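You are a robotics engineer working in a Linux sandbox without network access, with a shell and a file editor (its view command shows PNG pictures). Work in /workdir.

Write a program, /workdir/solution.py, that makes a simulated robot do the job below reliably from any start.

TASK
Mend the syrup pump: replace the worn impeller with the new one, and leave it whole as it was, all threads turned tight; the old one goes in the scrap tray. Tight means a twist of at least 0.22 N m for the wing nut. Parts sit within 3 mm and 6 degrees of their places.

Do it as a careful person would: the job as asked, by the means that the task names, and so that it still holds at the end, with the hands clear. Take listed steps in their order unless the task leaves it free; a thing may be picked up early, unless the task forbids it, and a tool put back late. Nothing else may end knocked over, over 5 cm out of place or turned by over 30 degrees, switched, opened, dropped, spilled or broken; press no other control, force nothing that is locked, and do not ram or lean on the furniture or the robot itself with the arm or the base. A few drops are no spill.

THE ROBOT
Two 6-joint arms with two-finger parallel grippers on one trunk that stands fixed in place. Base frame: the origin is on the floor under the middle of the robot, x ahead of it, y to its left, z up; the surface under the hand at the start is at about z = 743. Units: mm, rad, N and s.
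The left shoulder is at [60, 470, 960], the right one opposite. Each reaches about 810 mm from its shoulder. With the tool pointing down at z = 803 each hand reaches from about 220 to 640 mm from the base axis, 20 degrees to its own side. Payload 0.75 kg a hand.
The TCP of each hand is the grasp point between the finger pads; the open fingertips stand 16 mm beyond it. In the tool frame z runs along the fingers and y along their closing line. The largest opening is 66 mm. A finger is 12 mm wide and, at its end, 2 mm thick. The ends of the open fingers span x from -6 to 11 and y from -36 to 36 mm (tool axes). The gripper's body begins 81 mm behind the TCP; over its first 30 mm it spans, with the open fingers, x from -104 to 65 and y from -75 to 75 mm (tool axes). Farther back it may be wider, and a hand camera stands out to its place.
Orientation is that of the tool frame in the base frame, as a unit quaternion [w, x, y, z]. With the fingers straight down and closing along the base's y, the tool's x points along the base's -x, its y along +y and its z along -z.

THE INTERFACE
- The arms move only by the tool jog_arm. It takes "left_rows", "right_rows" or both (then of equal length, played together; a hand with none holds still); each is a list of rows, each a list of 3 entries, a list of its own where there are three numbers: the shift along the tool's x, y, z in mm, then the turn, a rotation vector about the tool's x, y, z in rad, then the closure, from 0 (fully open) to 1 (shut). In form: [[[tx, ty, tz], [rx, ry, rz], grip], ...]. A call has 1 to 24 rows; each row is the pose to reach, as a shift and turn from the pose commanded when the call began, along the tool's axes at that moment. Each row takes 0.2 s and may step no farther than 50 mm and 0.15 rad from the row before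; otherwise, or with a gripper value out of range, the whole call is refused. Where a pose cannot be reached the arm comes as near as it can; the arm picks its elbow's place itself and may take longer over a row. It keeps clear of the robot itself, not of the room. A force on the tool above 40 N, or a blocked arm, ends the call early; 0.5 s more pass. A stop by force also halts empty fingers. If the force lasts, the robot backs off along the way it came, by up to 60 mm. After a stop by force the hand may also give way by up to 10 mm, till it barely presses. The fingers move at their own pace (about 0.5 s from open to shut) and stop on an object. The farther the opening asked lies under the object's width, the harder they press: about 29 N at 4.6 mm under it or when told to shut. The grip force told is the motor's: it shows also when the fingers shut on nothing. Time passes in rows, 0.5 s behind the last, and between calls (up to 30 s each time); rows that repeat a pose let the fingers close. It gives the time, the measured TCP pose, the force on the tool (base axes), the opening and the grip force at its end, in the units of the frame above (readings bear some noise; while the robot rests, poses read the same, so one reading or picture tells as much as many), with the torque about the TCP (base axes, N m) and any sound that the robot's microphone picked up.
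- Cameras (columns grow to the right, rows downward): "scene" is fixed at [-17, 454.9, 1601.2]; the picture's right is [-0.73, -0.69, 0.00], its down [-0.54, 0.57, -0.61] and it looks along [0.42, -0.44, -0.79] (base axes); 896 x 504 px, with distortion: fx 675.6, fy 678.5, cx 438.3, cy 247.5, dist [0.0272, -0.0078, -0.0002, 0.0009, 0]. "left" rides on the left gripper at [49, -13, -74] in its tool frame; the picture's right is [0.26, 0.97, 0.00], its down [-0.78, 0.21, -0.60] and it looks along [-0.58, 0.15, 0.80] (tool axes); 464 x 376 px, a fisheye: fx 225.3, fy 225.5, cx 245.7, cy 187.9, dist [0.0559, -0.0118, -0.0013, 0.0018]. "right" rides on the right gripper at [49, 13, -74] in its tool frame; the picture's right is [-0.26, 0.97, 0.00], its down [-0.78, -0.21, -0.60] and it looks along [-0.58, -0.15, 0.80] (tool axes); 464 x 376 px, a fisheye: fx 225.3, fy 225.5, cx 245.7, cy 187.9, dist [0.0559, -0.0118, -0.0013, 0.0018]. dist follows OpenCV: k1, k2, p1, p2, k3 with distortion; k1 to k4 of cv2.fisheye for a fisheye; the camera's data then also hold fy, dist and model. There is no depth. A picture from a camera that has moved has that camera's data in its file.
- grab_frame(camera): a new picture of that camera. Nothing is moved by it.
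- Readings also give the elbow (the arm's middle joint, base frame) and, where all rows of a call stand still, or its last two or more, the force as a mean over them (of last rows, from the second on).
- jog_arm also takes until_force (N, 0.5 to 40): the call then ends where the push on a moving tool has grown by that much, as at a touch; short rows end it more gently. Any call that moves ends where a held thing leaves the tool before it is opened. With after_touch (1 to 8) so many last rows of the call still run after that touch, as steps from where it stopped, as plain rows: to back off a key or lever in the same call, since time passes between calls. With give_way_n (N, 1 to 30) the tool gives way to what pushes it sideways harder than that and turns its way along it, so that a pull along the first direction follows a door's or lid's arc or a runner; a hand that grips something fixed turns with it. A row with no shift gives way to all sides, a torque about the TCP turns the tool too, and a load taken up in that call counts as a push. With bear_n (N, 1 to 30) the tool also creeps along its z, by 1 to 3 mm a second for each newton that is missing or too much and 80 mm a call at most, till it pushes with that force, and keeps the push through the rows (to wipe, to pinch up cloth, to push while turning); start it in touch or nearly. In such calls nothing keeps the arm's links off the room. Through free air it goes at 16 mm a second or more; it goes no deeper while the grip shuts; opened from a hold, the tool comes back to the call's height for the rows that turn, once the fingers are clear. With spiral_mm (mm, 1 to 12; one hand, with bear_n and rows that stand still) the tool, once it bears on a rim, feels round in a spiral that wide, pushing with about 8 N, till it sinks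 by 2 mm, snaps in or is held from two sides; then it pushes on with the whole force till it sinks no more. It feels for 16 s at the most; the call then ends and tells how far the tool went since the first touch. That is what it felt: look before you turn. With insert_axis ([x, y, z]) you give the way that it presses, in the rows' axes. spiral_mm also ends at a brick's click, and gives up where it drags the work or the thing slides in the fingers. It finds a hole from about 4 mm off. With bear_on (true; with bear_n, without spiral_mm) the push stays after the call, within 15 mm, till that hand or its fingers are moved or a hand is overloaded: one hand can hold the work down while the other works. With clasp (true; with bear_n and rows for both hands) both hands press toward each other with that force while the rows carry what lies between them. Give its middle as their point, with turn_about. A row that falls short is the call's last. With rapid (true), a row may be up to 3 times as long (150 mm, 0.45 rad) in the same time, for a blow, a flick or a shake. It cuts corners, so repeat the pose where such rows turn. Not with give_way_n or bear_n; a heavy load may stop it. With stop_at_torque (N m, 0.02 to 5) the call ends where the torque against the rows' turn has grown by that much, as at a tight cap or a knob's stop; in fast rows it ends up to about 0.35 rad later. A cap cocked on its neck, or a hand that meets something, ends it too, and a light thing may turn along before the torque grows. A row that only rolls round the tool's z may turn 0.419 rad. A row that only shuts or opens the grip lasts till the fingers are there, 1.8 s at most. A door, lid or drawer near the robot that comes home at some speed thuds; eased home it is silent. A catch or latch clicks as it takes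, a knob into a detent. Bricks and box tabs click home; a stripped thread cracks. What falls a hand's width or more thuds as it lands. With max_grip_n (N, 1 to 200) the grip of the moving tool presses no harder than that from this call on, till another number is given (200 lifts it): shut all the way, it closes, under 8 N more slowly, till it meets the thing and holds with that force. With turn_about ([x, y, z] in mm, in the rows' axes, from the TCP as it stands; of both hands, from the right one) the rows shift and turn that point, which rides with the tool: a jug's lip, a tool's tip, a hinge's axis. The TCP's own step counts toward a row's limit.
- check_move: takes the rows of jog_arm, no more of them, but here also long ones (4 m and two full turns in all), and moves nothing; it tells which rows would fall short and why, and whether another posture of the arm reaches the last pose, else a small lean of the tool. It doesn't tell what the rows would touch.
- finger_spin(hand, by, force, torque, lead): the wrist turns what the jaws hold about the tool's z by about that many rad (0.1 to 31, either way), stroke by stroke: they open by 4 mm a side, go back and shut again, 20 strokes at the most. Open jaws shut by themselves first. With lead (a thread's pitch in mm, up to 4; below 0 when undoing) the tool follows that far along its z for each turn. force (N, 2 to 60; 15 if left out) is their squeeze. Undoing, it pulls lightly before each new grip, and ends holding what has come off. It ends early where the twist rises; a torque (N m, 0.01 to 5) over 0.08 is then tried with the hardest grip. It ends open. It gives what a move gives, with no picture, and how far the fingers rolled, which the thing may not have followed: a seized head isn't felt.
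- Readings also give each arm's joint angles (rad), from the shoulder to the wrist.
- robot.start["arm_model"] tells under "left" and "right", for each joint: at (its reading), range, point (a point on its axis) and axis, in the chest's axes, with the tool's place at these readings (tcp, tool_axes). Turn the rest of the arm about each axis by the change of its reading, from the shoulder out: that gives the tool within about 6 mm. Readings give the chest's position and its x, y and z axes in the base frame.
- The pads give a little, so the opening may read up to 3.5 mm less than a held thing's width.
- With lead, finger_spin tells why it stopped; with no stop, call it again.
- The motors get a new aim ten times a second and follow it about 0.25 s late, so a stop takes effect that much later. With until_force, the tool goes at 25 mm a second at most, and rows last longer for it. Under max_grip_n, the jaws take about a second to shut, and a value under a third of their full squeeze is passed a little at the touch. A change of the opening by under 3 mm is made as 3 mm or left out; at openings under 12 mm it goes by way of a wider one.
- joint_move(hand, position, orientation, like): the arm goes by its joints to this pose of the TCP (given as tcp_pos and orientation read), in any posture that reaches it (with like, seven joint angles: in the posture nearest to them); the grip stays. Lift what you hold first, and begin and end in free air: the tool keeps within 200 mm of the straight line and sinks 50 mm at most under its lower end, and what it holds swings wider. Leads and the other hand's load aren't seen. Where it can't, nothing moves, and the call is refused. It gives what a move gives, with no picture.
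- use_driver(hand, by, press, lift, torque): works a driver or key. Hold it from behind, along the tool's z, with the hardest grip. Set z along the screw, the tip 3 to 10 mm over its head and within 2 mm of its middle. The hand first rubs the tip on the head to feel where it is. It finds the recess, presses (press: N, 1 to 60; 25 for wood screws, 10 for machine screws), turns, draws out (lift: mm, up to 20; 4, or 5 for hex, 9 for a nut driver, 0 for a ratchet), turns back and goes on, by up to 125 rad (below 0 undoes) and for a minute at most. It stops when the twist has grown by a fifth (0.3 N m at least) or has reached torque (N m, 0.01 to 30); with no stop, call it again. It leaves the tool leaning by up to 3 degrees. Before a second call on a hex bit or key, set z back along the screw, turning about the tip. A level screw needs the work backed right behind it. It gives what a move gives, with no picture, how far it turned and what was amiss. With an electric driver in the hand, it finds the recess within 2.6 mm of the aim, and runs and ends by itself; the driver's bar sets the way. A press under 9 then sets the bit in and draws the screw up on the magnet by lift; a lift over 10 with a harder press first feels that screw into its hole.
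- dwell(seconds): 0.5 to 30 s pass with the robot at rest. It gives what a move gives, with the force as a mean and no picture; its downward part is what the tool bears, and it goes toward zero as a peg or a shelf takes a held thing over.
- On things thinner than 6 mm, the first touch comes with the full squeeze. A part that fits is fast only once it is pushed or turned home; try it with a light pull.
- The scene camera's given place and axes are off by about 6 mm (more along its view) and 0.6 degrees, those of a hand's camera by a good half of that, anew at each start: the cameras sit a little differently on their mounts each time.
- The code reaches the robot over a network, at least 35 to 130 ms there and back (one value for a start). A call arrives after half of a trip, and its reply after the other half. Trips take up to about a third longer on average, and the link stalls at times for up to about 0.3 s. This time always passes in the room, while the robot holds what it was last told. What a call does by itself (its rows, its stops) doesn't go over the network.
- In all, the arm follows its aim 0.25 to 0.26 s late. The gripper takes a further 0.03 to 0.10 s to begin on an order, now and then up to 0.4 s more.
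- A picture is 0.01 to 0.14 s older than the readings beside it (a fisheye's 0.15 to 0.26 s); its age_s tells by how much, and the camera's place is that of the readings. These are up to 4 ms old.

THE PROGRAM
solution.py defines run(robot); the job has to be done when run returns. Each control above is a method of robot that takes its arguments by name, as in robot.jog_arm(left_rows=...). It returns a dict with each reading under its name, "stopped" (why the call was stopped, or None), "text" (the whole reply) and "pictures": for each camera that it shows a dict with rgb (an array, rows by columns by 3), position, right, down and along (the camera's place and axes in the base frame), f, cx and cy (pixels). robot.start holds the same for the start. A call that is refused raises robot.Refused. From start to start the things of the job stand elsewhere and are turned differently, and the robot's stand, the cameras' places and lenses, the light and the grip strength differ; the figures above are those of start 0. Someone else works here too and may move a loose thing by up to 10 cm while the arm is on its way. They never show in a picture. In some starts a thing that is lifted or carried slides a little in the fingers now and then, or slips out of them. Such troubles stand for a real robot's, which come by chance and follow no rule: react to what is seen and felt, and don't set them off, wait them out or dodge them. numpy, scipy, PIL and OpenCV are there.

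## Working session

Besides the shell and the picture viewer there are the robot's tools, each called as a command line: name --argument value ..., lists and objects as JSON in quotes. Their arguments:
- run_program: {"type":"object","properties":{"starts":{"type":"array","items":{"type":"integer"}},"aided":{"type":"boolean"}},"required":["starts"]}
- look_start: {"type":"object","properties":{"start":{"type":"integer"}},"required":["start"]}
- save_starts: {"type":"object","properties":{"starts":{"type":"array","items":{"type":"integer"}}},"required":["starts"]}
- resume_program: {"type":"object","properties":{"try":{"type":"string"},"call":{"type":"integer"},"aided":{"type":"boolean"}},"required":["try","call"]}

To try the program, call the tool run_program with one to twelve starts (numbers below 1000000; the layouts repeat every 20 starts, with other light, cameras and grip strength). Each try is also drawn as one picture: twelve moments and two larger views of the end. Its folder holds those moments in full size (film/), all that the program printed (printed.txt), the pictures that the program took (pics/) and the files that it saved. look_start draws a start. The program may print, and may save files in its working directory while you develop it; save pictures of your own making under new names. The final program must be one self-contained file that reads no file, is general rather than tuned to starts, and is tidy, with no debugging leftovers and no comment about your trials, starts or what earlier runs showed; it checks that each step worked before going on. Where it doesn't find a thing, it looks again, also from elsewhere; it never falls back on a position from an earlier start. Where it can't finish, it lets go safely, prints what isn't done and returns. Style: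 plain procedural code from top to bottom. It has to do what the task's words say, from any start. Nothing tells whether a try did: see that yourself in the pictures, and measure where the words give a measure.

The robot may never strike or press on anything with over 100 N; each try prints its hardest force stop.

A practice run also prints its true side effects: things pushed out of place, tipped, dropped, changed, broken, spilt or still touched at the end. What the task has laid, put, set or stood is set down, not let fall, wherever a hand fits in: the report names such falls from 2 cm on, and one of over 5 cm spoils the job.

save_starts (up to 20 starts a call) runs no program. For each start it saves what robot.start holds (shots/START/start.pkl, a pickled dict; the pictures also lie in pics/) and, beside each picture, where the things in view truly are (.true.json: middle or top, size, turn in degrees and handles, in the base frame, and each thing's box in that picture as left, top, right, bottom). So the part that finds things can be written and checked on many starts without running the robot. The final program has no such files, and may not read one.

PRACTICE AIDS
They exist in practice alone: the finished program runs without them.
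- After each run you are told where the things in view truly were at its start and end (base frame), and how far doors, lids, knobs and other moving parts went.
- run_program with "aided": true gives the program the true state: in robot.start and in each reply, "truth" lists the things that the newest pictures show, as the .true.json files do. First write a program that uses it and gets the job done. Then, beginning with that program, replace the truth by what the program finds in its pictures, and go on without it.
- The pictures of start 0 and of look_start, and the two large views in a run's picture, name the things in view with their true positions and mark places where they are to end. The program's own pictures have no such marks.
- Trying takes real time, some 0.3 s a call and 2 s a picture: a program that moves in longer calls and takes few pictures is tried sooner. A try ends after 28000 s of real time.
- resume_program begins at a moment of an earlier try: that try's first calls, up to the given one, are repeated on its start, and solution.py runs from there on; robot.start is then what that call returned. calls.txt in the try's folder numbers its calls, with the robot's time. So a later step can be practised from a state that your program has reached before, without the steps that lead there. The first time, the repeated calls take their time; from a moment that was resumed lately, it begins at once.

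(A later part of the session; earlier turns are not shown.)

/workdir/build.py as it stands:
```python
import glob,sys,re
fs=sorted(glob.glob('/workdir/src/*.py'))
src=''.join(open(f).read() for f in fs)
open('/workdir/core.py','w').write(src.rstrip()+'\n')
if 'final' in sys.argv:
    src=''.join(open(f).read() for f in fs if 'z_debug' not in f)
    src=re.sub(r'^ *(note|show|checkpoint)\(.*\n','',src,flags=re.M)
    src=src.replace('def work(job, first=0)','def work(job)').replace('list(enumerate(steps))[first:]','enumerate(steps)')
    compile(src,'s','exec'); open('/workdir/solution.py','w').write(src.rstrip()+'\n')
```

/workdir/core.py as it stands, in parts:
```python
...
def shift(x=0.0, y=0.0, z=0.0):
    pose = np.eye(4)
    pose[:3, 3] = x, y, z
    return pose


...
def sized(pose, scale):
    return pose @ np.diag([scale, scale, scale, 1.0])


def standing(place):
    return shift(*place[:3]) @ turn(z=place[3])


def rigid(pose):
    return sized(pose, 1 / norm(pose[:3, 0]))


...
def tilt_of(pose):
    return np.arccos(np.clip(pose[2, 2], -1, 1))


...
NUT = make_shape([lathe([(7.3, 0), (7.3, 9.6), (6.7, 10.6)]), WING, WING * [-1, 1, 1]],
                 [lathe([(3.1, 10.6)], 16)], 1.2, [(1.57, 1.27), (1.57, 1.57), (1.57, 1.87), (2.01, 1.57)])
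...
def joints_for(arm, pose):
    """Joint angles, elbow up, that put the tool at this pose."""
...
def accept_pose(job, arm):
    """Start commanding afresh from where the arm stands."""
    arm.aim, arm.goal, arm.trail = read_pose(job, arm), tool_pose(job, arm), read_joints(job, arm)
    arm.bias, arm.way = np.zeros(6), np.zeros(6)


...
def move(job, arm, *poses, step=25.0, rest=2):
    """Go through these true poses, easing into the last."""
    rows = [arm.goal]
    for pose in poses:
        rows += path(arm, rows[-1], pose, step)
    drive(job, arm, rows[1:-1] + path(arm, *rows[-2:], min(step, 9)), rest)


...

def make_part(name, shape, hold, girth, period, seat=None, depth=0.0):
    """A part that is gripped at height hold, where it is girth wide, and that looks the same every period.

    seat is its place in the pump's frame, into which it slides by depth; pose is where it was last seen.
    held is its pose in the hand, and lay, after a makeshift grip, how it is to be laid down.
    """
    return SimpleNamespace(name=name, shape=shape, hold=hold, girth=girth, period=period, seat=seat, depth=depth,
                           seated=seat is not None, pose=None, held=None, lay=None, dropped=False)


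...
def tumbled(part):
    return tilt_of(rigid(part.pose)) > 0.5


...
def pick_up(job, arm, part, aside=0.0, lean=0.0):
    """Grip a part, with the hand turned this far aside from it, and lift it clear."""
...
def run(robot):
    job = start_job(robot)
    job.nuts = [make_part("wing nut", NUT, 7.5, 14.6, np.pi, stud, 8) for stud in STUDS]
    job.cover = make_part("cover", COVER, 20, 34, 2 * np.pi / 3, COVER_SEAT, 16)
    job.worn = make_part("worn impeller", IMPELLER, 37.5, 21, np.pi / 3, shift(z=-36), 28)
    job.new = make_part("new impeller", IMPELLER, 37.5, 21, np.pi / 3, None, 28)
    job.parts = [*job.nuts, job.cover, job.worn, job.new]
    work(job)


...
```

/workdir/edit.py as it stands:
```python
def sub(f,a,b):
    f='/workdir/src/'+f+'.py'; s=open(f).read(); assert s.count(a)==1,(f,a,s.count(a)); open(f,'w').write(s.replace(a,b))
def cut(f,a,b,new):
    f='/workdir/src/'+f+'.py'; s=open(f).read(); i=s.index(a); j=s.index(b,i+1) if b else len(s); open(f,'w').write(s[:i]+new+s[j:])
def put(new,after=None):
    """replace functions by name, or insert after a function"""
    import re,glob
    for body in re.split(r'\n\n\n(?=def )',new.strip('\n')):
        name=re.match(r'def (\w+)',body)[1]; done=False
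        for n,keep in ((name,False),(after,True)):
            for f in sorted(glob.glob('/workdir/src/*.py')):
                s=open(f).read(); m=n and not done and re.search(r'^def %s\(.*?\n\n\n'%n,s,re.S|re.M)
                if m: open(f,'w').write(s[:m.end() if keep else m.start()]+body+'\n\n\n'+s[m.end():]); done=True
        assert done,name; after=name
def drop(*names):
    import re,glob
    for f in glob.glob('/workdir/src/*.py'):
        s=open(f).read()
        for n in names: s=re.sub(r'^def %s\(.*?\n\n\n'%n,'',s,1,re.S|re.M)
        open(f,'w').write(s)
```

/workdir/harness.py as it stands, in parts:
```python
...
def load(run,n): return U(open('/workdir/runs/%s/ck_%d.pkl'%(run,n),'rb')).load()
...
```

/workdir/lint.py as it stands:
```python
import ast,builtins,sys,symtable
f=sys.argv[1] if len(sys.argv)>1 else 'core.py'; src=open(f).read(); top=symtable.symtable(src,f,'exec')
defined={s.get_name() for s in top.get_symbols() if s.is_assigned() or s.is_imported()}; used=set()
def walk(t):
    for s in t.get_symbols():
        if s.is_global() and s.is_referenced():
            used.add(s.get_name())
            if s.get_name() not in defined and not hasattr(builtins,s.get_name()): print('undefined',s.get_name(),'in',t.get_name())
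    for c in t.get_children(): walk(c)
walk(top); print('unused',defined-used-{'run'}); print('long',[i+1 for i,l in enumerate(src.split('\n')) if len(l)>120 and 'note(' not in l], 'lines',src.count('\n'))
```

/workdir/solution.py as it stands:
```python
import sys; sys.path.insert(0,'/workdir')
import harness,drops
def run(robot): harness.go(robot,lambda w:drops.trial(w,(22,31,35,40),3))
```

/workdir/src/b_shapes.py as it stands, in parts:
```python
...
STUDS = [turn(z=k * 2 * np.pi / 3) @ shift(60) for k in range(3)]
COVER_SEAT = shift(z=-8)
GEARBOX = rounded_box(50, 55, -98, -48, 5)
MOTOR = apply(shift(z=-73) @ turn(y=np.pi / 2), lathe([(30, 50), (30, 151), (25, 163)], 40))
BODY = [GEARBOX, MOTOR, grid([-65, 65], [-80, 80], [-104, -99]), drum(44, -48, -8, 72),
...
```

```bash
cd /workdir && python - <<'E'
from edit import *
sub('f_work','return tilt_of(rigid(part.pose)) > 0.5','return bool(tilt_of(rigid(part.pose)) > 0.5)')
sub('f_work','period, seat=None, depth=0.0):','period, seat, depth, seated=True):')
sub('f_work','seated=seat is not None,','seated=seated,')
sub('h_job','np.pi / 3, None, 28)','np.pi / 3, IMPELLER_SEAT, 28, seated=False)')
sub('h_job','np.pi / 3, shift(z=-36), 28)','np.pi / 3, IMPELLER_SEAT, 28)')
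sub('b_shapes','COVER_SEAT = shift(z=-8)\n','COVER_SEAT = shift(z=-8)\nIMPELLER_SEAT = shift(z=-36)\n')
E
python build.py; python lint.py; cat > mock.py <<'E'
from dbg import *
import harness
def mock(run,n):
    job=harness.load(run,n)
    for p in job.parts: vars(p).setdefault('lay',None); vars(p).setdefault('dropped',False)
    def jog(job,arm,aims,**k):
        Q=np.array([joints_for(arm,a) for a in aims]); arm.aim=aims[-1]; q=Rotation.from_matrix(arm.aim[:3,:3]).as_quat()
        if Q[:,4].min()<.25 or abs(Q[:,5]).max()>3 or Q[:,1].max()>1.2: print('  !!',Q.min(0),Q.max(0))
        job.reading={**job.reading,arm.name+'_tcp_pos':arm.aim[:3,3],arm.name+'_orientation':q[[3,0,1,2]],arm.name+'_joint angles':np.insert(Q[-1],2,0),arm.name+'_grip_width':max(arm.width,15),arm.name+'_ft_force':[0,0,0]}
    core.jog=jog; core.look=lambda j,a:None; core.see_part=lambda *a:True; core.see_held=lambda *a:True; core.chart=lambda *a:0
    core.note=lambda *a:a[0] not in('settle','slide') and print(*a)
    def slide(job,arm,goal,*a,**k): core.move(job,arm,shift(z=18*bool(arm.load))@goal); return 1
    core.slide=slide
    for a in job.arms: a.drag*=0; accept_pose(job,a)
    return job
if __name__=='__main__':
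  for xy,yaw in (((282,-588),0),((282,-588),3),((340,-255),2),((450,300),-2.5),((340,-255),None)):
    job=mock('030_start29',776); nut=job.nuts[2]
    nut.pose=sized(standing([*xy,job.table,yaw or 0]),job.scale)@(NUT.tumbles[3] if yaw is not None else np.eye(4)); print('--',xy,yaw)
    try: pick_up(job,job.arms[1],nut)
    except Failed as e: print(e)
    print(tilt_of(rigid(nut.pose)))
E
python mock.py
```

```text
unused {'VANE'}
long [] lines 1763
-- (282, -588) 0
retrieve 0 [ 274.209 -588.     749.7  ] 2.01 [-0.318  0.626  1.981 -0.21   1.178 -0.174]
pinch 15 [-0.  0. -4.  0. -0.  0.]
  !! [-0.334 -0.56   1.893 -0.138 -0.829 -0.732] [ 0.476  0.182  2.904  0.693  1.689 -0.008]
aside [ 315.    -333.     738.743] 31.567428983537084
  !! [ 0.473  0.28   2.879  0.051 -1.047 -0.038] [ 0.473  0.399  2.894  0.051 -0.943 -0.038]
  !! [ 0.473  0.447  2.853  0.051 -1.161 -0.039] [ 0.473  0.539  2.871  0.051 -1.087 -0.039]
  !! [ 0.473  0.592  2.84   0.051 -1.201 -0.039] [ 0.473  0.592  2.84   0.051 -1.201 -0.039]
  !! [ 0.473  0.592  2.84   0.051 -1.201 -0.039] [ 0.473  0.592  2.84   0.051 -1.201 -0.039]
  !! [ 0.473  0.592  2.84   0.051 -1.201 -0.039] [ 0.473  0.592  2.84   0.051 -1.201 -0.039]
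  !! [ 0.473  0.347  2.858  0.051 -1.141 -0.039] [ 0.473  0.514  2.886  0.051 -1.002 -0.038]
  !! [ 0.473  0.033  1.979 -0.028 -0.935 -0.037] [0.478 0.418 2.895 0.088 1.184 1.532]
shut wing nut 15 0.3
0.4500026877162257
-- (282, -588) 3
retrieve 0 [ 289.713 -589.099  749.7  ] 2.01 [-0.844  0.441  2.866  2.551  0.793 -0.151]
  !! [-0.831 -0.044  2.9    0.645  0.057  0.071] [-0.768  0.165  2.943  2.496  0.481  2.152]
  !! [-0.809  0.038  2.921  1.326  0.079  0.611] [-0.788  0.083  2.94   2.005  0.095  1.398]
  !! [-0.856  0.091  2.934  0.907  0.156  1.409] [-0.836  0.121  2.938  1.153  0.242  1.604]
  !! [-0.886  0.04   2.928  1.093  0.128 -0.037] [-0.867  0.067  2.933  2.505  0.178  1.405]
  !! [-0.95  -0.009  2.871 -1.797 -0.213 -0.213] [-0.735  0.699  2.954  2.644  1.34   3.85 ]
  !! [-1.119 -1.664  2.859 -1.785 -0.706  0.773] [0.629 0.51  3.128 1.57  1.704 3.796]
  !! [-1.126 -1.345  3.169 -4.51  -1.41  -2.609] [ 1.578 -0.291  3.613  1.086  0.994  3.52 ]
  !! [-1.102 -1.162  3.383 -4.249 -1.698 -3.116] [-0.804 -0.05   3.599  0.164  0.686  3.115]
  !! [-0.981 -2.221  3.431 -1.336 -1.114  2.289] [ 1.161 -0.799  3.697  0.17   0.738  2.938]
  !! [-1.524 -2.951  2.96  -1.966 -2.62  -2.09 ] [2.116 1.103 3.716 1.683 1.465 2.633]
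  !! [ 1.162  0.394  3.106 -0.391 -2.301 -1.447] [ 1.162  0.394  3.106 -0.391 -2.301 -1.447]
pinch 15 [-177.849  361.525  255.822  406.629  115.195  100.706]
  !! [ 1.161 -3.221  3.582  0.522 -2.402 -1.441] [ 4.304 -0.71   3.629  2.705  0.691 -1.29 ]
  !! [-1.722 -3.239  2.345 -1.145 -2.402 -5.208] [ 4.489  0.798  3.697  2.624  2.117 -1.29 ]
aside [ 315.    -333.     738.743] 31.567428983537084
  !! [ 1.703  0.8    2.398  1.139  2.086 -4.958] [ 1.721  0.813  2.474  1.139  2.101 -4.958]
  !! [ 0.842  0.274  2.517 -0.384 -0.504 -5.045] [ 1.574  0.797  2.837  2.124  1.96  -2.39 ]
  !! [ 1.462 -2.531  2.484 -1.355 -1.667 -2.644] [ 3.305  1.554  4.323  1.036  1.364 -0.669]
  !! [ 1.914 -2.904  0.733 -2.589 -0.634 -1.459] [4.139 0.989 4.247 1.629 2.7   3.83 ]
  !! [-1.363 -1.74   1.157 -2.929 -1.091 -4.296] [2.09  0.304 3.086 2.261 2.02  5.484]
  !! [-1.185  0.187  2.117  1.917  1.406 -3.835] [-1.185  0.187  2.117  1.917  1.406 -3.835]
  !! [-1.299  0.127  1.955  0.181  0.768 -3.769] [-1.184  0.521  2.189  1.809  1.322 -2.242]
  !! [-2.527 -0.212  0.524 -3.009 -1.819 -5.089] [-1.184  0.747  2.226  2.999  3.555  3.286]
retrieve 14 [   44.799 -1033.483  1144.926] 1.3319375335158115 [-1.65   0.335  0.896  0.136  1.326 -0.229]
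  !! [-2.581  0.571  0.524 -0.424 -0.421 -2.386] [-2.527  0.647  0.763 -0.289  0.479 -2.159]
  !! [-2.581  0.665  0.521 -0.292 -0.37  -2.379] [-2.581  0.718  0.694 -0.29  -0.251 -2.364]
  !! [-2.825 -1.023  1.129  0.747  0.024 -3.734] [-1.304  0.392  2.959  2.716  2.499  2.312]
  !! [-4.481 -3.133  2.41  -1.196 -2.368 -5.956] [1.943 0.89  4.221 2.603 2.36  0.146]
  !! [-1.284 -2.713  2.531 -2.533 -1.845 -2.397] [1.081 0.727 3.647 2.763 1.977 2.921]
  !! [ 0.892 -2.301  1.383 -0.921  0.542  1.99 ] [ 1.689 -0.631  3.447  0.305  2.423  3.203]
  !! [ 1.409  0.332  3.537 -0.421  0.084 -1.469] [ 4.269  2.04   3.566  2.434  3.388 -0.224]
  !! [ 1.41   0.355  3.458  2.432 -2.84  -1.463] [ 1.41   0.355  3.458  2.432 -2.84  -1.463]
  !! [ 1.41   0.355  3.458  2.432 -2.84  -1.463] [ 1.41   0.355  3.458  2.432 -2.84  -1.463]
pinch 15 [  67.674  599.88     2.483 -581.171  206.92   -51.955]
  !! [ 1.41   0.355  3.458  2.432 -2.84  -1.463] [ 1.41   0.355  3.458  2.432 -2.84  -1.463]
  !! [-4.207 -3.378 -0.384 -4.396 -3.592 -6.142] [6.352 3.03  6.6   5.467 4.757 6.752]
aside [ 315.    -333.     738.743] 31.567428983537084
  !! [-0.831 -1.417  1.183 -2.075 -0.733 -4.835] [3.504 1.821 3.831 2.385 1.1   3.371]
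  !! [-0.502 -0.823  1.485 -1.016 -0.387 -2.459] [-0.013  0.296  2.996  1.192  0.504 -0.237]
  !! [-0.186 -0.717  0.741 -2.049  0.408 -2.648] [ 0.399  1.441  2.857  0.272  3.031 -0.683]
  !! [-5.8   -3.125  1.174 -3.513 -2.965 -1.146] [0.394 1.467 5.267 1.6   2.96  6.46 ]
  !! [-2.63   1.281  0.021 -3.132  1.29  -0.685] [-1.838  1.896  1.346 -0.079  3.036  2.904]
  !! [-1.838  1.314  1.315 -0.35   1.285  2.896] [-1.838  1.314  1.315 -0.35   1.285  2.896]
  !! [-1.839  1.346  0.483 -0.716 -1.167 -0.888] [4.443 2.756 1.585 2.375 1.16  2.945]
  !! [ 1.301  2.756  0.483 -0.498 -0.936 -0.814] [ 1.301  2.756  0.483 -0.498 -0.936 -0.814]
  !! [-4.173 -2.493 -0.079 -2.078 -1.752 -4.457] [7.495 3.2   5.056 3.193 3.108 2.982]
  !! [-5.627 -3.826 -0.163 -2.596 -4.115 -6.697] [5.871 2.573 6.001 5.378 4.042 4.629]
the hand can't get at the wing nut
1.3728914227290838
-- (340, -255) 2
retrieve 10 [ 343.242 -262.084  749.7  ] 2.01 [0.494 0.468 2.124 0.55  0.601 1.169]
pinch 15 [-0.    -0.    -4.     0.001 -0.     0.   ]
aside [ 315.    -333.     738.743] 31.567428983537084
retrieve 0 [ 322.79  -333.091  749.7  ] 2.010000014665455 [ 0.858  0.418  2.701 -2.249  0.647 -0.029]
pinch 15 [ 0. -0. -4.  0. -0.  0.]
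  !! [ 0.473 -0.561  2.566 -0.755 -0.829 -1.767] [0.843 0.158 2.904 0.101 0.706 0.397]
aside [ 315.    -333.     738.743] 31.567428983537084
  !! [ 0.473  0.28   2.879  0.051 -1.047 -0.038] [ 0.473  0.399  2.894  0.051 -0.943 -0.038]
  !! [ 0.473  0.447  2.853  0.051 -1.161 -0.039] [ 0.473  0.539  2.871  0.051 -1.087 -0.039]
  !! [ 0.473  0.592  2.84   0.051 -1.201 -0.039] [ 0.473  0.592  2.84   0.051 -1.201 -0.039]
  !! [ 0.473  0.592  2.84   0.051 -1.201 -0.039] [ 0.473  0.592  2.84   0.051 -1.201 -0.039]
  !! [ 0.473  0.592  2.84   0.051 -1.201 -0.039] [ 0.473  0.592  2.84   0.051 -1.201 -0.039]
  !! [ 0.473  0.347  2.858  0.051 -1.141 -0.039] [ 0.473  0.514  2.886  0.051 -1.002 -0.038]
  !! [ 0.473  0.033  1.979 -0.028 -0.935 -0.037] [0.478 0.418 2.895 0.088 1.184 1.532]
shut wing nut 15 0.3
0.45000288515864656
-- (450, 300) -2.5
retrieve 0 [456.242 304.663 749.7  ] 2.01 [ 0.729  0.626  1.98  -1.111  0.736 -0.841]
pinch 15 [-0.     0.001 -4.     0.001 -0.001  0.   ]
aside [384.     63.    738.743] 16.567428983537084
shut wing nut 15 0.3
0.4499905836494949
-- (340, -255) None
retrieve 12 [ 340.    -255.     738.743] 0.0 [0.5   0.414 2.226 0.661 0.438 1.476]
pinch 15 [-0.001  0.004 -3.999 -0.002  0.003  0.001]
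aside [ 315.    -333.     738.743] 31.567428983537084
shut wing nut 15 0.3
3.2394521254945384e-06/workdir/core.py:646: RuntimeWarning: invalid value encountered in sqrt
  return norm(wrist[:2]) - np.sqrt(590 ** 2 - wrist[2] ** 2)
```

```bash
cd /workdir && ls && wc -l src/*
```

```text
__pycache__
build.py
core.py
dbg.py
dev_solution.py
drops.py
edit.py
endpic.py
fit0.py
fit1.py
fit2.py
fit3.py
fit4.py
fit5.py
geo.py
gm.py
harness.py
kin.py
leads.py
lint.py
mock.py
mont.py
n.sh
pics
plot.py
pm.py
q.py
refine.py
rs.sh
runs
s.sh
servo.py
shots
solution.py
src
start0
summ.py
t1.py
t2.py
t3.py
t4.py
t5.py
t6.py
t7.py
t8.py
t9.py
tmp
truth.py
zoom.py
  121 src/a_geometry.py
   96 src/b_shapes.py
  178 src/c_vision.py
  278 src/d_motion.py
  196 src/e_calibrate.py
  464 src/f_work.py
  169 src/g_nuts.py
  251 src/h_job.py
   10 src/z_debug.py
 1763 total
```

```bash
cd /workdir && cat src/a_geometry.py src/b_shapes.py
```

```text
"""Mend the syrup pump: swap the worn impeller for the new one and close it tight.

Every part is found by fitting its outline to the hand cameras' pictures. The pump
doubles as the target on which each arm's joint offsets are calibrated.
Poses are 4x4 matrices; units are mm, rad, N and N m.
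"""
from types import SimpleNamespace

import cv2
import numpy as np
from scipy.optimize import least_squares
from scipy.spatial import ConvexHull
from scipy.spatial.transform import Rotation

SIDE = {"left": 1, "right": -1}
JOINTS = [0, 1, 3, 4, 5, 6]
UP = np.array([0.0, 0.0, 1.0])
TIGHT = 0.45
PITCH = 1.0
WING_ROOM = 45
GIVE = np.array([0, 1 / 180e3, 1 / 250e3, 0, 1 / 100e3, 0])
CELL = 3
CELLS = np.moveaxis(np.mgrid[180:660:CELL, -900:900:CELL], 0, 2).astype(float)


class Failed(Exception):
    """A step could not be completed."""


class Stopped(Failed):
    """The robot ended a move early."""


# ---------------------------------------------------------------- geometry

def shift(x=0.0, y=0.0, z=0.0):
    pose = np.eye(4)
    pose[:3, 3] = x, y, z
    return pose


def turn(x=0.0, y=0.0, z=0.0):
    pose = np.eye(4)
    pose[:3, :3] = cv2.Rodrigues(np.array([x, y, z], float))[0]
    return pose


def to_pose(six):
    return shift(*six[:3]) @ turn(*six[3:6])


def to_poses(sixes):
    poses = np.tile(np.eye(4), (len(sixes), 1, 1))
    poses[:, :3, 3], poses[:, :3, :3] = sixes[:, :3], Rotation.from_rotvec(sixes[:, 3:]).as_matrix()
    return poses


def to_six(pose):
    return np.r_[pose[:3, 3], Rotation.from_matrix(pose[:3, :3]).as_rotvec()]


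def sized(pose, scale):
    return pose @ np.diag([scale, scale, scale, 1.0])


def standing(place):
    return shift(*place[:3]) @ turn(z=place[3])


def rigid(pose):
    return sized(pose, 1 / norm(pose[:3, 0]))


def inv(pose):
    return np.linalg.inv(pose)


def apply(pose, points):
    return np.asarray(points, float) @ pose[:3, :3].T + pose[:3, 3]


def norm(vectors):
    return np.linalg.norm(vectors, axis=-1)


def unit(vectors):
    return vectors / np.maximum(norm(vectors), 1e-9)[..., None]


def wrap(angle, period=2 * np.pi):
    return (angle + period / 2) % period - period / 2


def yaw_of(pose):
    return np.arctan2(pose[1, 0] - pose[0, 1], pose[0, 0] + pose[1, 1])


def tilt_of(pose):
    return np.arccos(np.clip(pose[2, 2], -1, 1))


def grid(*axes):
    return np.stack(np.meshgrid(*axes, indexing="ij"), -1).reshape(-1, len(axes))


def project(view, points):
    """Pixels of points that are given in the camera's frame."""
    radius = np.maximum(norm(points[..., :2]), 1e-9)
    angle = np.minimum(np.arctan2(radius, points[..., 2]), 1.6 if view.fisheye else 0.9)
    t = angle if view.fisheye else np.tan(angle)
    gain = t * np.polyval(view.lens, t * t) / radius
    return points[..., :2] * gain[..., None] * view.focal + view.centre


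def sample(image, pixels, outside=0.0):
    """Values of an image at a two-dimensional array of pixels."""
    pixels = pixels.astype(np.float32)
    return np.concatenate([cv2.remap(image, pixels[k:k + 30000], None, cv2.INTER_LINEAR, borderValue=outside)
                           for k in range(0, len(pixels), 30000)])


# ---------------------------------------------------------------- shapes of the parts

def lathe(profile, sides=24):
    """Corner points of a body turned about z from (radius, z) pairs."""
    a = np.arange(sides) * 2 * np.pi / sides
    return np.vstack([np.c_[r * np.cos(a), r * np.sin(a), np.full(sides, z)] for r, z in profile])


def drum(radius, bottom, top, sides=24):
    return lathe([(radius, bottom), (radius, top)], sides)


def edge_samples(a, b, normals, step):
    count = max(1, round(norm(b - a) / step))
    return [np.r_[a + (b - a) * (k + 0.5) / count, unit(b - a), normals] for k in range(count)]


def grounded(solids, pose):
    """The pose, shifted so that these solids rest on z = 0 with their middle over the origin."""
    corners = apply(pose, np.vstack(solids))
    return shift(*-corners[:, :2].mean(0), -corners[:, 2].min()) @ pose


def make_shape(solids, rims=(), step=3.0, tumbles=()):
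    """A shape from convex solids, the rims of its holes and each (tilt, spin) at which it can lie on its side.

    Each edge sample holds a point, its tangent and the normals of the two faces.
    """
    planes, edges = [], []
    for points in solids:
        hull = ConvexHull(points)
        planes.append(np.unique(hull.equations.round(5) + 0.0, axis=0))
        for i, neighbours in enumerate(hull.neighbors):
            for k, j in enumerate(neighbours):
                normals = hull.equations[[i, j], :3]
                if j > i and normals[0] @ normals[1] < 0.9999:
                    edges += edge_samples(*points[np.delete(hull.simplices[i], k)], normals.ravel(), step)
    edges = np.array(edges)
    beside = edges[:, :3] + 0.3 * unit(edges[:, 6:9] + edges[:, 9:])
    for faces in planes:
        depth = edges[:, :3] @ faces[:, :3].T + faces[:, 3]
        flush = (depth.max(1) < 0.02) & ((depth > -0.02).sum(1) < 2)
        keep = ~flush & ((beside @ faces[:, :3].T + faces[:, 3]).max(1) > 0)
        edges, beside = edges[keep], beside[keep]
    holes = [e for rim in rims for a, b in zip(rim, np.roll(rim, 1, 0))
             for e in edge_samples(a, b, np.r_[UP, -UP], step)]
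    return SimpleNamespace(solids=solids, planes=planes, edges=np.vstack([edges, *holes]),
                           radius=norm(edges[:, :2]).max(),
                           tumbles=[grounded(solids, turn(y=tilt) @ turn(z=spin)) for tilt, spin in tumbles])


def at_studs(*solids):
    return [apply(stud, points) for stud in STUDS for points in solids]


def rounded_box(x, y, bottom, top, r):
    cut = 0.29 * r
    insets = [(0, r, r), (r, 0, r), (r, r, 0), (cut, cut, r), (cut, r, cut), (r, cut, cut)]
    return np.vstack([grid([a - x, x - a], [b - y, y - b], [bottom + c, top - c]) for a, b, c in insets])


# The pump's frame lies on its axis at the cover's top face, with x toward the motor.
# A loose part's frame lies on its axis at its foot. All share one measured scale.
TABLE_Z = -104.0
STUDS = [turn(z=k * 2 * np.pi / 3) @ shift(60) for k in range(3)]
COVER_SEAT = shift(z=-8)
IMPELLER_SEAT = shift(z=-36)
GEARBOX = rounded_box(50, 55, -98, -48, 5)
MOTOR = apply(shift(z=-73) @ turn(y=np.pi / 2), lathe([(30, 50), (30, 151), (25, 163)], 40))
BODY = [GEARBOX, MOTOR, grid([-65, 65], [-80, 80], [-104, -99]), drum(44, -48, -8, 72),
        *[apply(shift(z=-29) @ turn(x=np.pi / 2), drum(*port))
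          for port in ((9.5, -76, 76), (12.5, 76, 80), (12.5, -80, -76))],
        *at_studs(drum(11, -18, -8), grid([-20, 0], [-9, 9], [-18, -8]))]
LID = [drum(44, 0, 8, 72), lathe([(17, 8), (17, 30), (15, 32)], 36),
       *at_studs(drum(11, 0, 8), grid([-20, 0], [-9, 9], [0, 8]))]
OPEN_PUMP = make_shape(BODY + at_studs(drum(3, -8, 8, 12)), [lathe([(r, -8)], 72) for r in (30.9, 36, 39)])
RIM = make_shape([apply(turn(z=k * np.pi / 6), grid([31, 40], [-9, 9], [-48, -8])) for k in range(12)], step=50)
SHUT_PUMP = make_shape(BODY + [apply(COVER_SEAT, s) for s in LID], [lathe([(15, 24)], 36)])
COVER = make_shape(LID, [lathe([(15, 32)], 36), *at_studs(lathe([(3.4, 8)], 12))], 2.5)
VANE = [grid([5, 27.5], [-2, 2], [0, 27.4]), drum(2.5, 0, 27.4, 10) + [27.5, 0, 0]]
IMPELLER = make_shape([drum(10.5, 0, 44.5), *[apply(turn(z=k * np.pi / 3), s) for k in range(6) for s in VANE]],
                      [apply(turn(z=np.pi / 6), lathe([(5.8, 44.5)], 6))], 2.0, [(1.57, 0.52), (2.32, 0.52)])
WING = np.array([(x, y, z) for y in (-1.75, 1.75) for x, z in
                 [(5, 1.5), (12, 3.1), (19, 12.6), (18, 19.7), (16.1, 21.2), (9.4, 21.5), (5, 10)]])
NUT = make_shape([lathe([(7.3, 0), (7.3, 9.6), (6.7, 10.6)]), WING, WING * [-1, 1, 1]],
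                 [lathe([(3.1, 10.6)], 16)], 1.2, [(1.57, 1.27), (1.57, 1.57), (1.57, 1.87), (2.01, 1.57)])
NUT_BULK = make_shape(at_studs(drum(21, 0, 28, 12)), step=50)
JAW = np.array([(8, 0, 15.5), (-1.7, 0, 15.4), (8, 1.75, 15.5), (-1.7, 1.75, 15.4), (-20.6, 5.2, -36.5),
                (18.3, 5.2, -36.5), (18.3, 24.5, -36.5), (-20.6, 24.5, -36.5)])
KNUCKLE = apply(shift(17, 0, -56) @ turn(x=-np.pi / 2), drum(11, 6, 30, 12))
FINGER = make_shape([JAW], step=1.5)
FINGER_BULK = make_shape([JAW, np.vstack([JAW[4:], KNUCKLE, grid([-25, 25], [9, 30], [-85])])], step=8)
PALM = np.vstack([grid([-30, -10, 10, 30], np.linspace(-75, 75, 11), [-81, -111]),
                  grid(np.linspace(-104, 65, 12), [-28, 0, 28], [-81, -111])])
```

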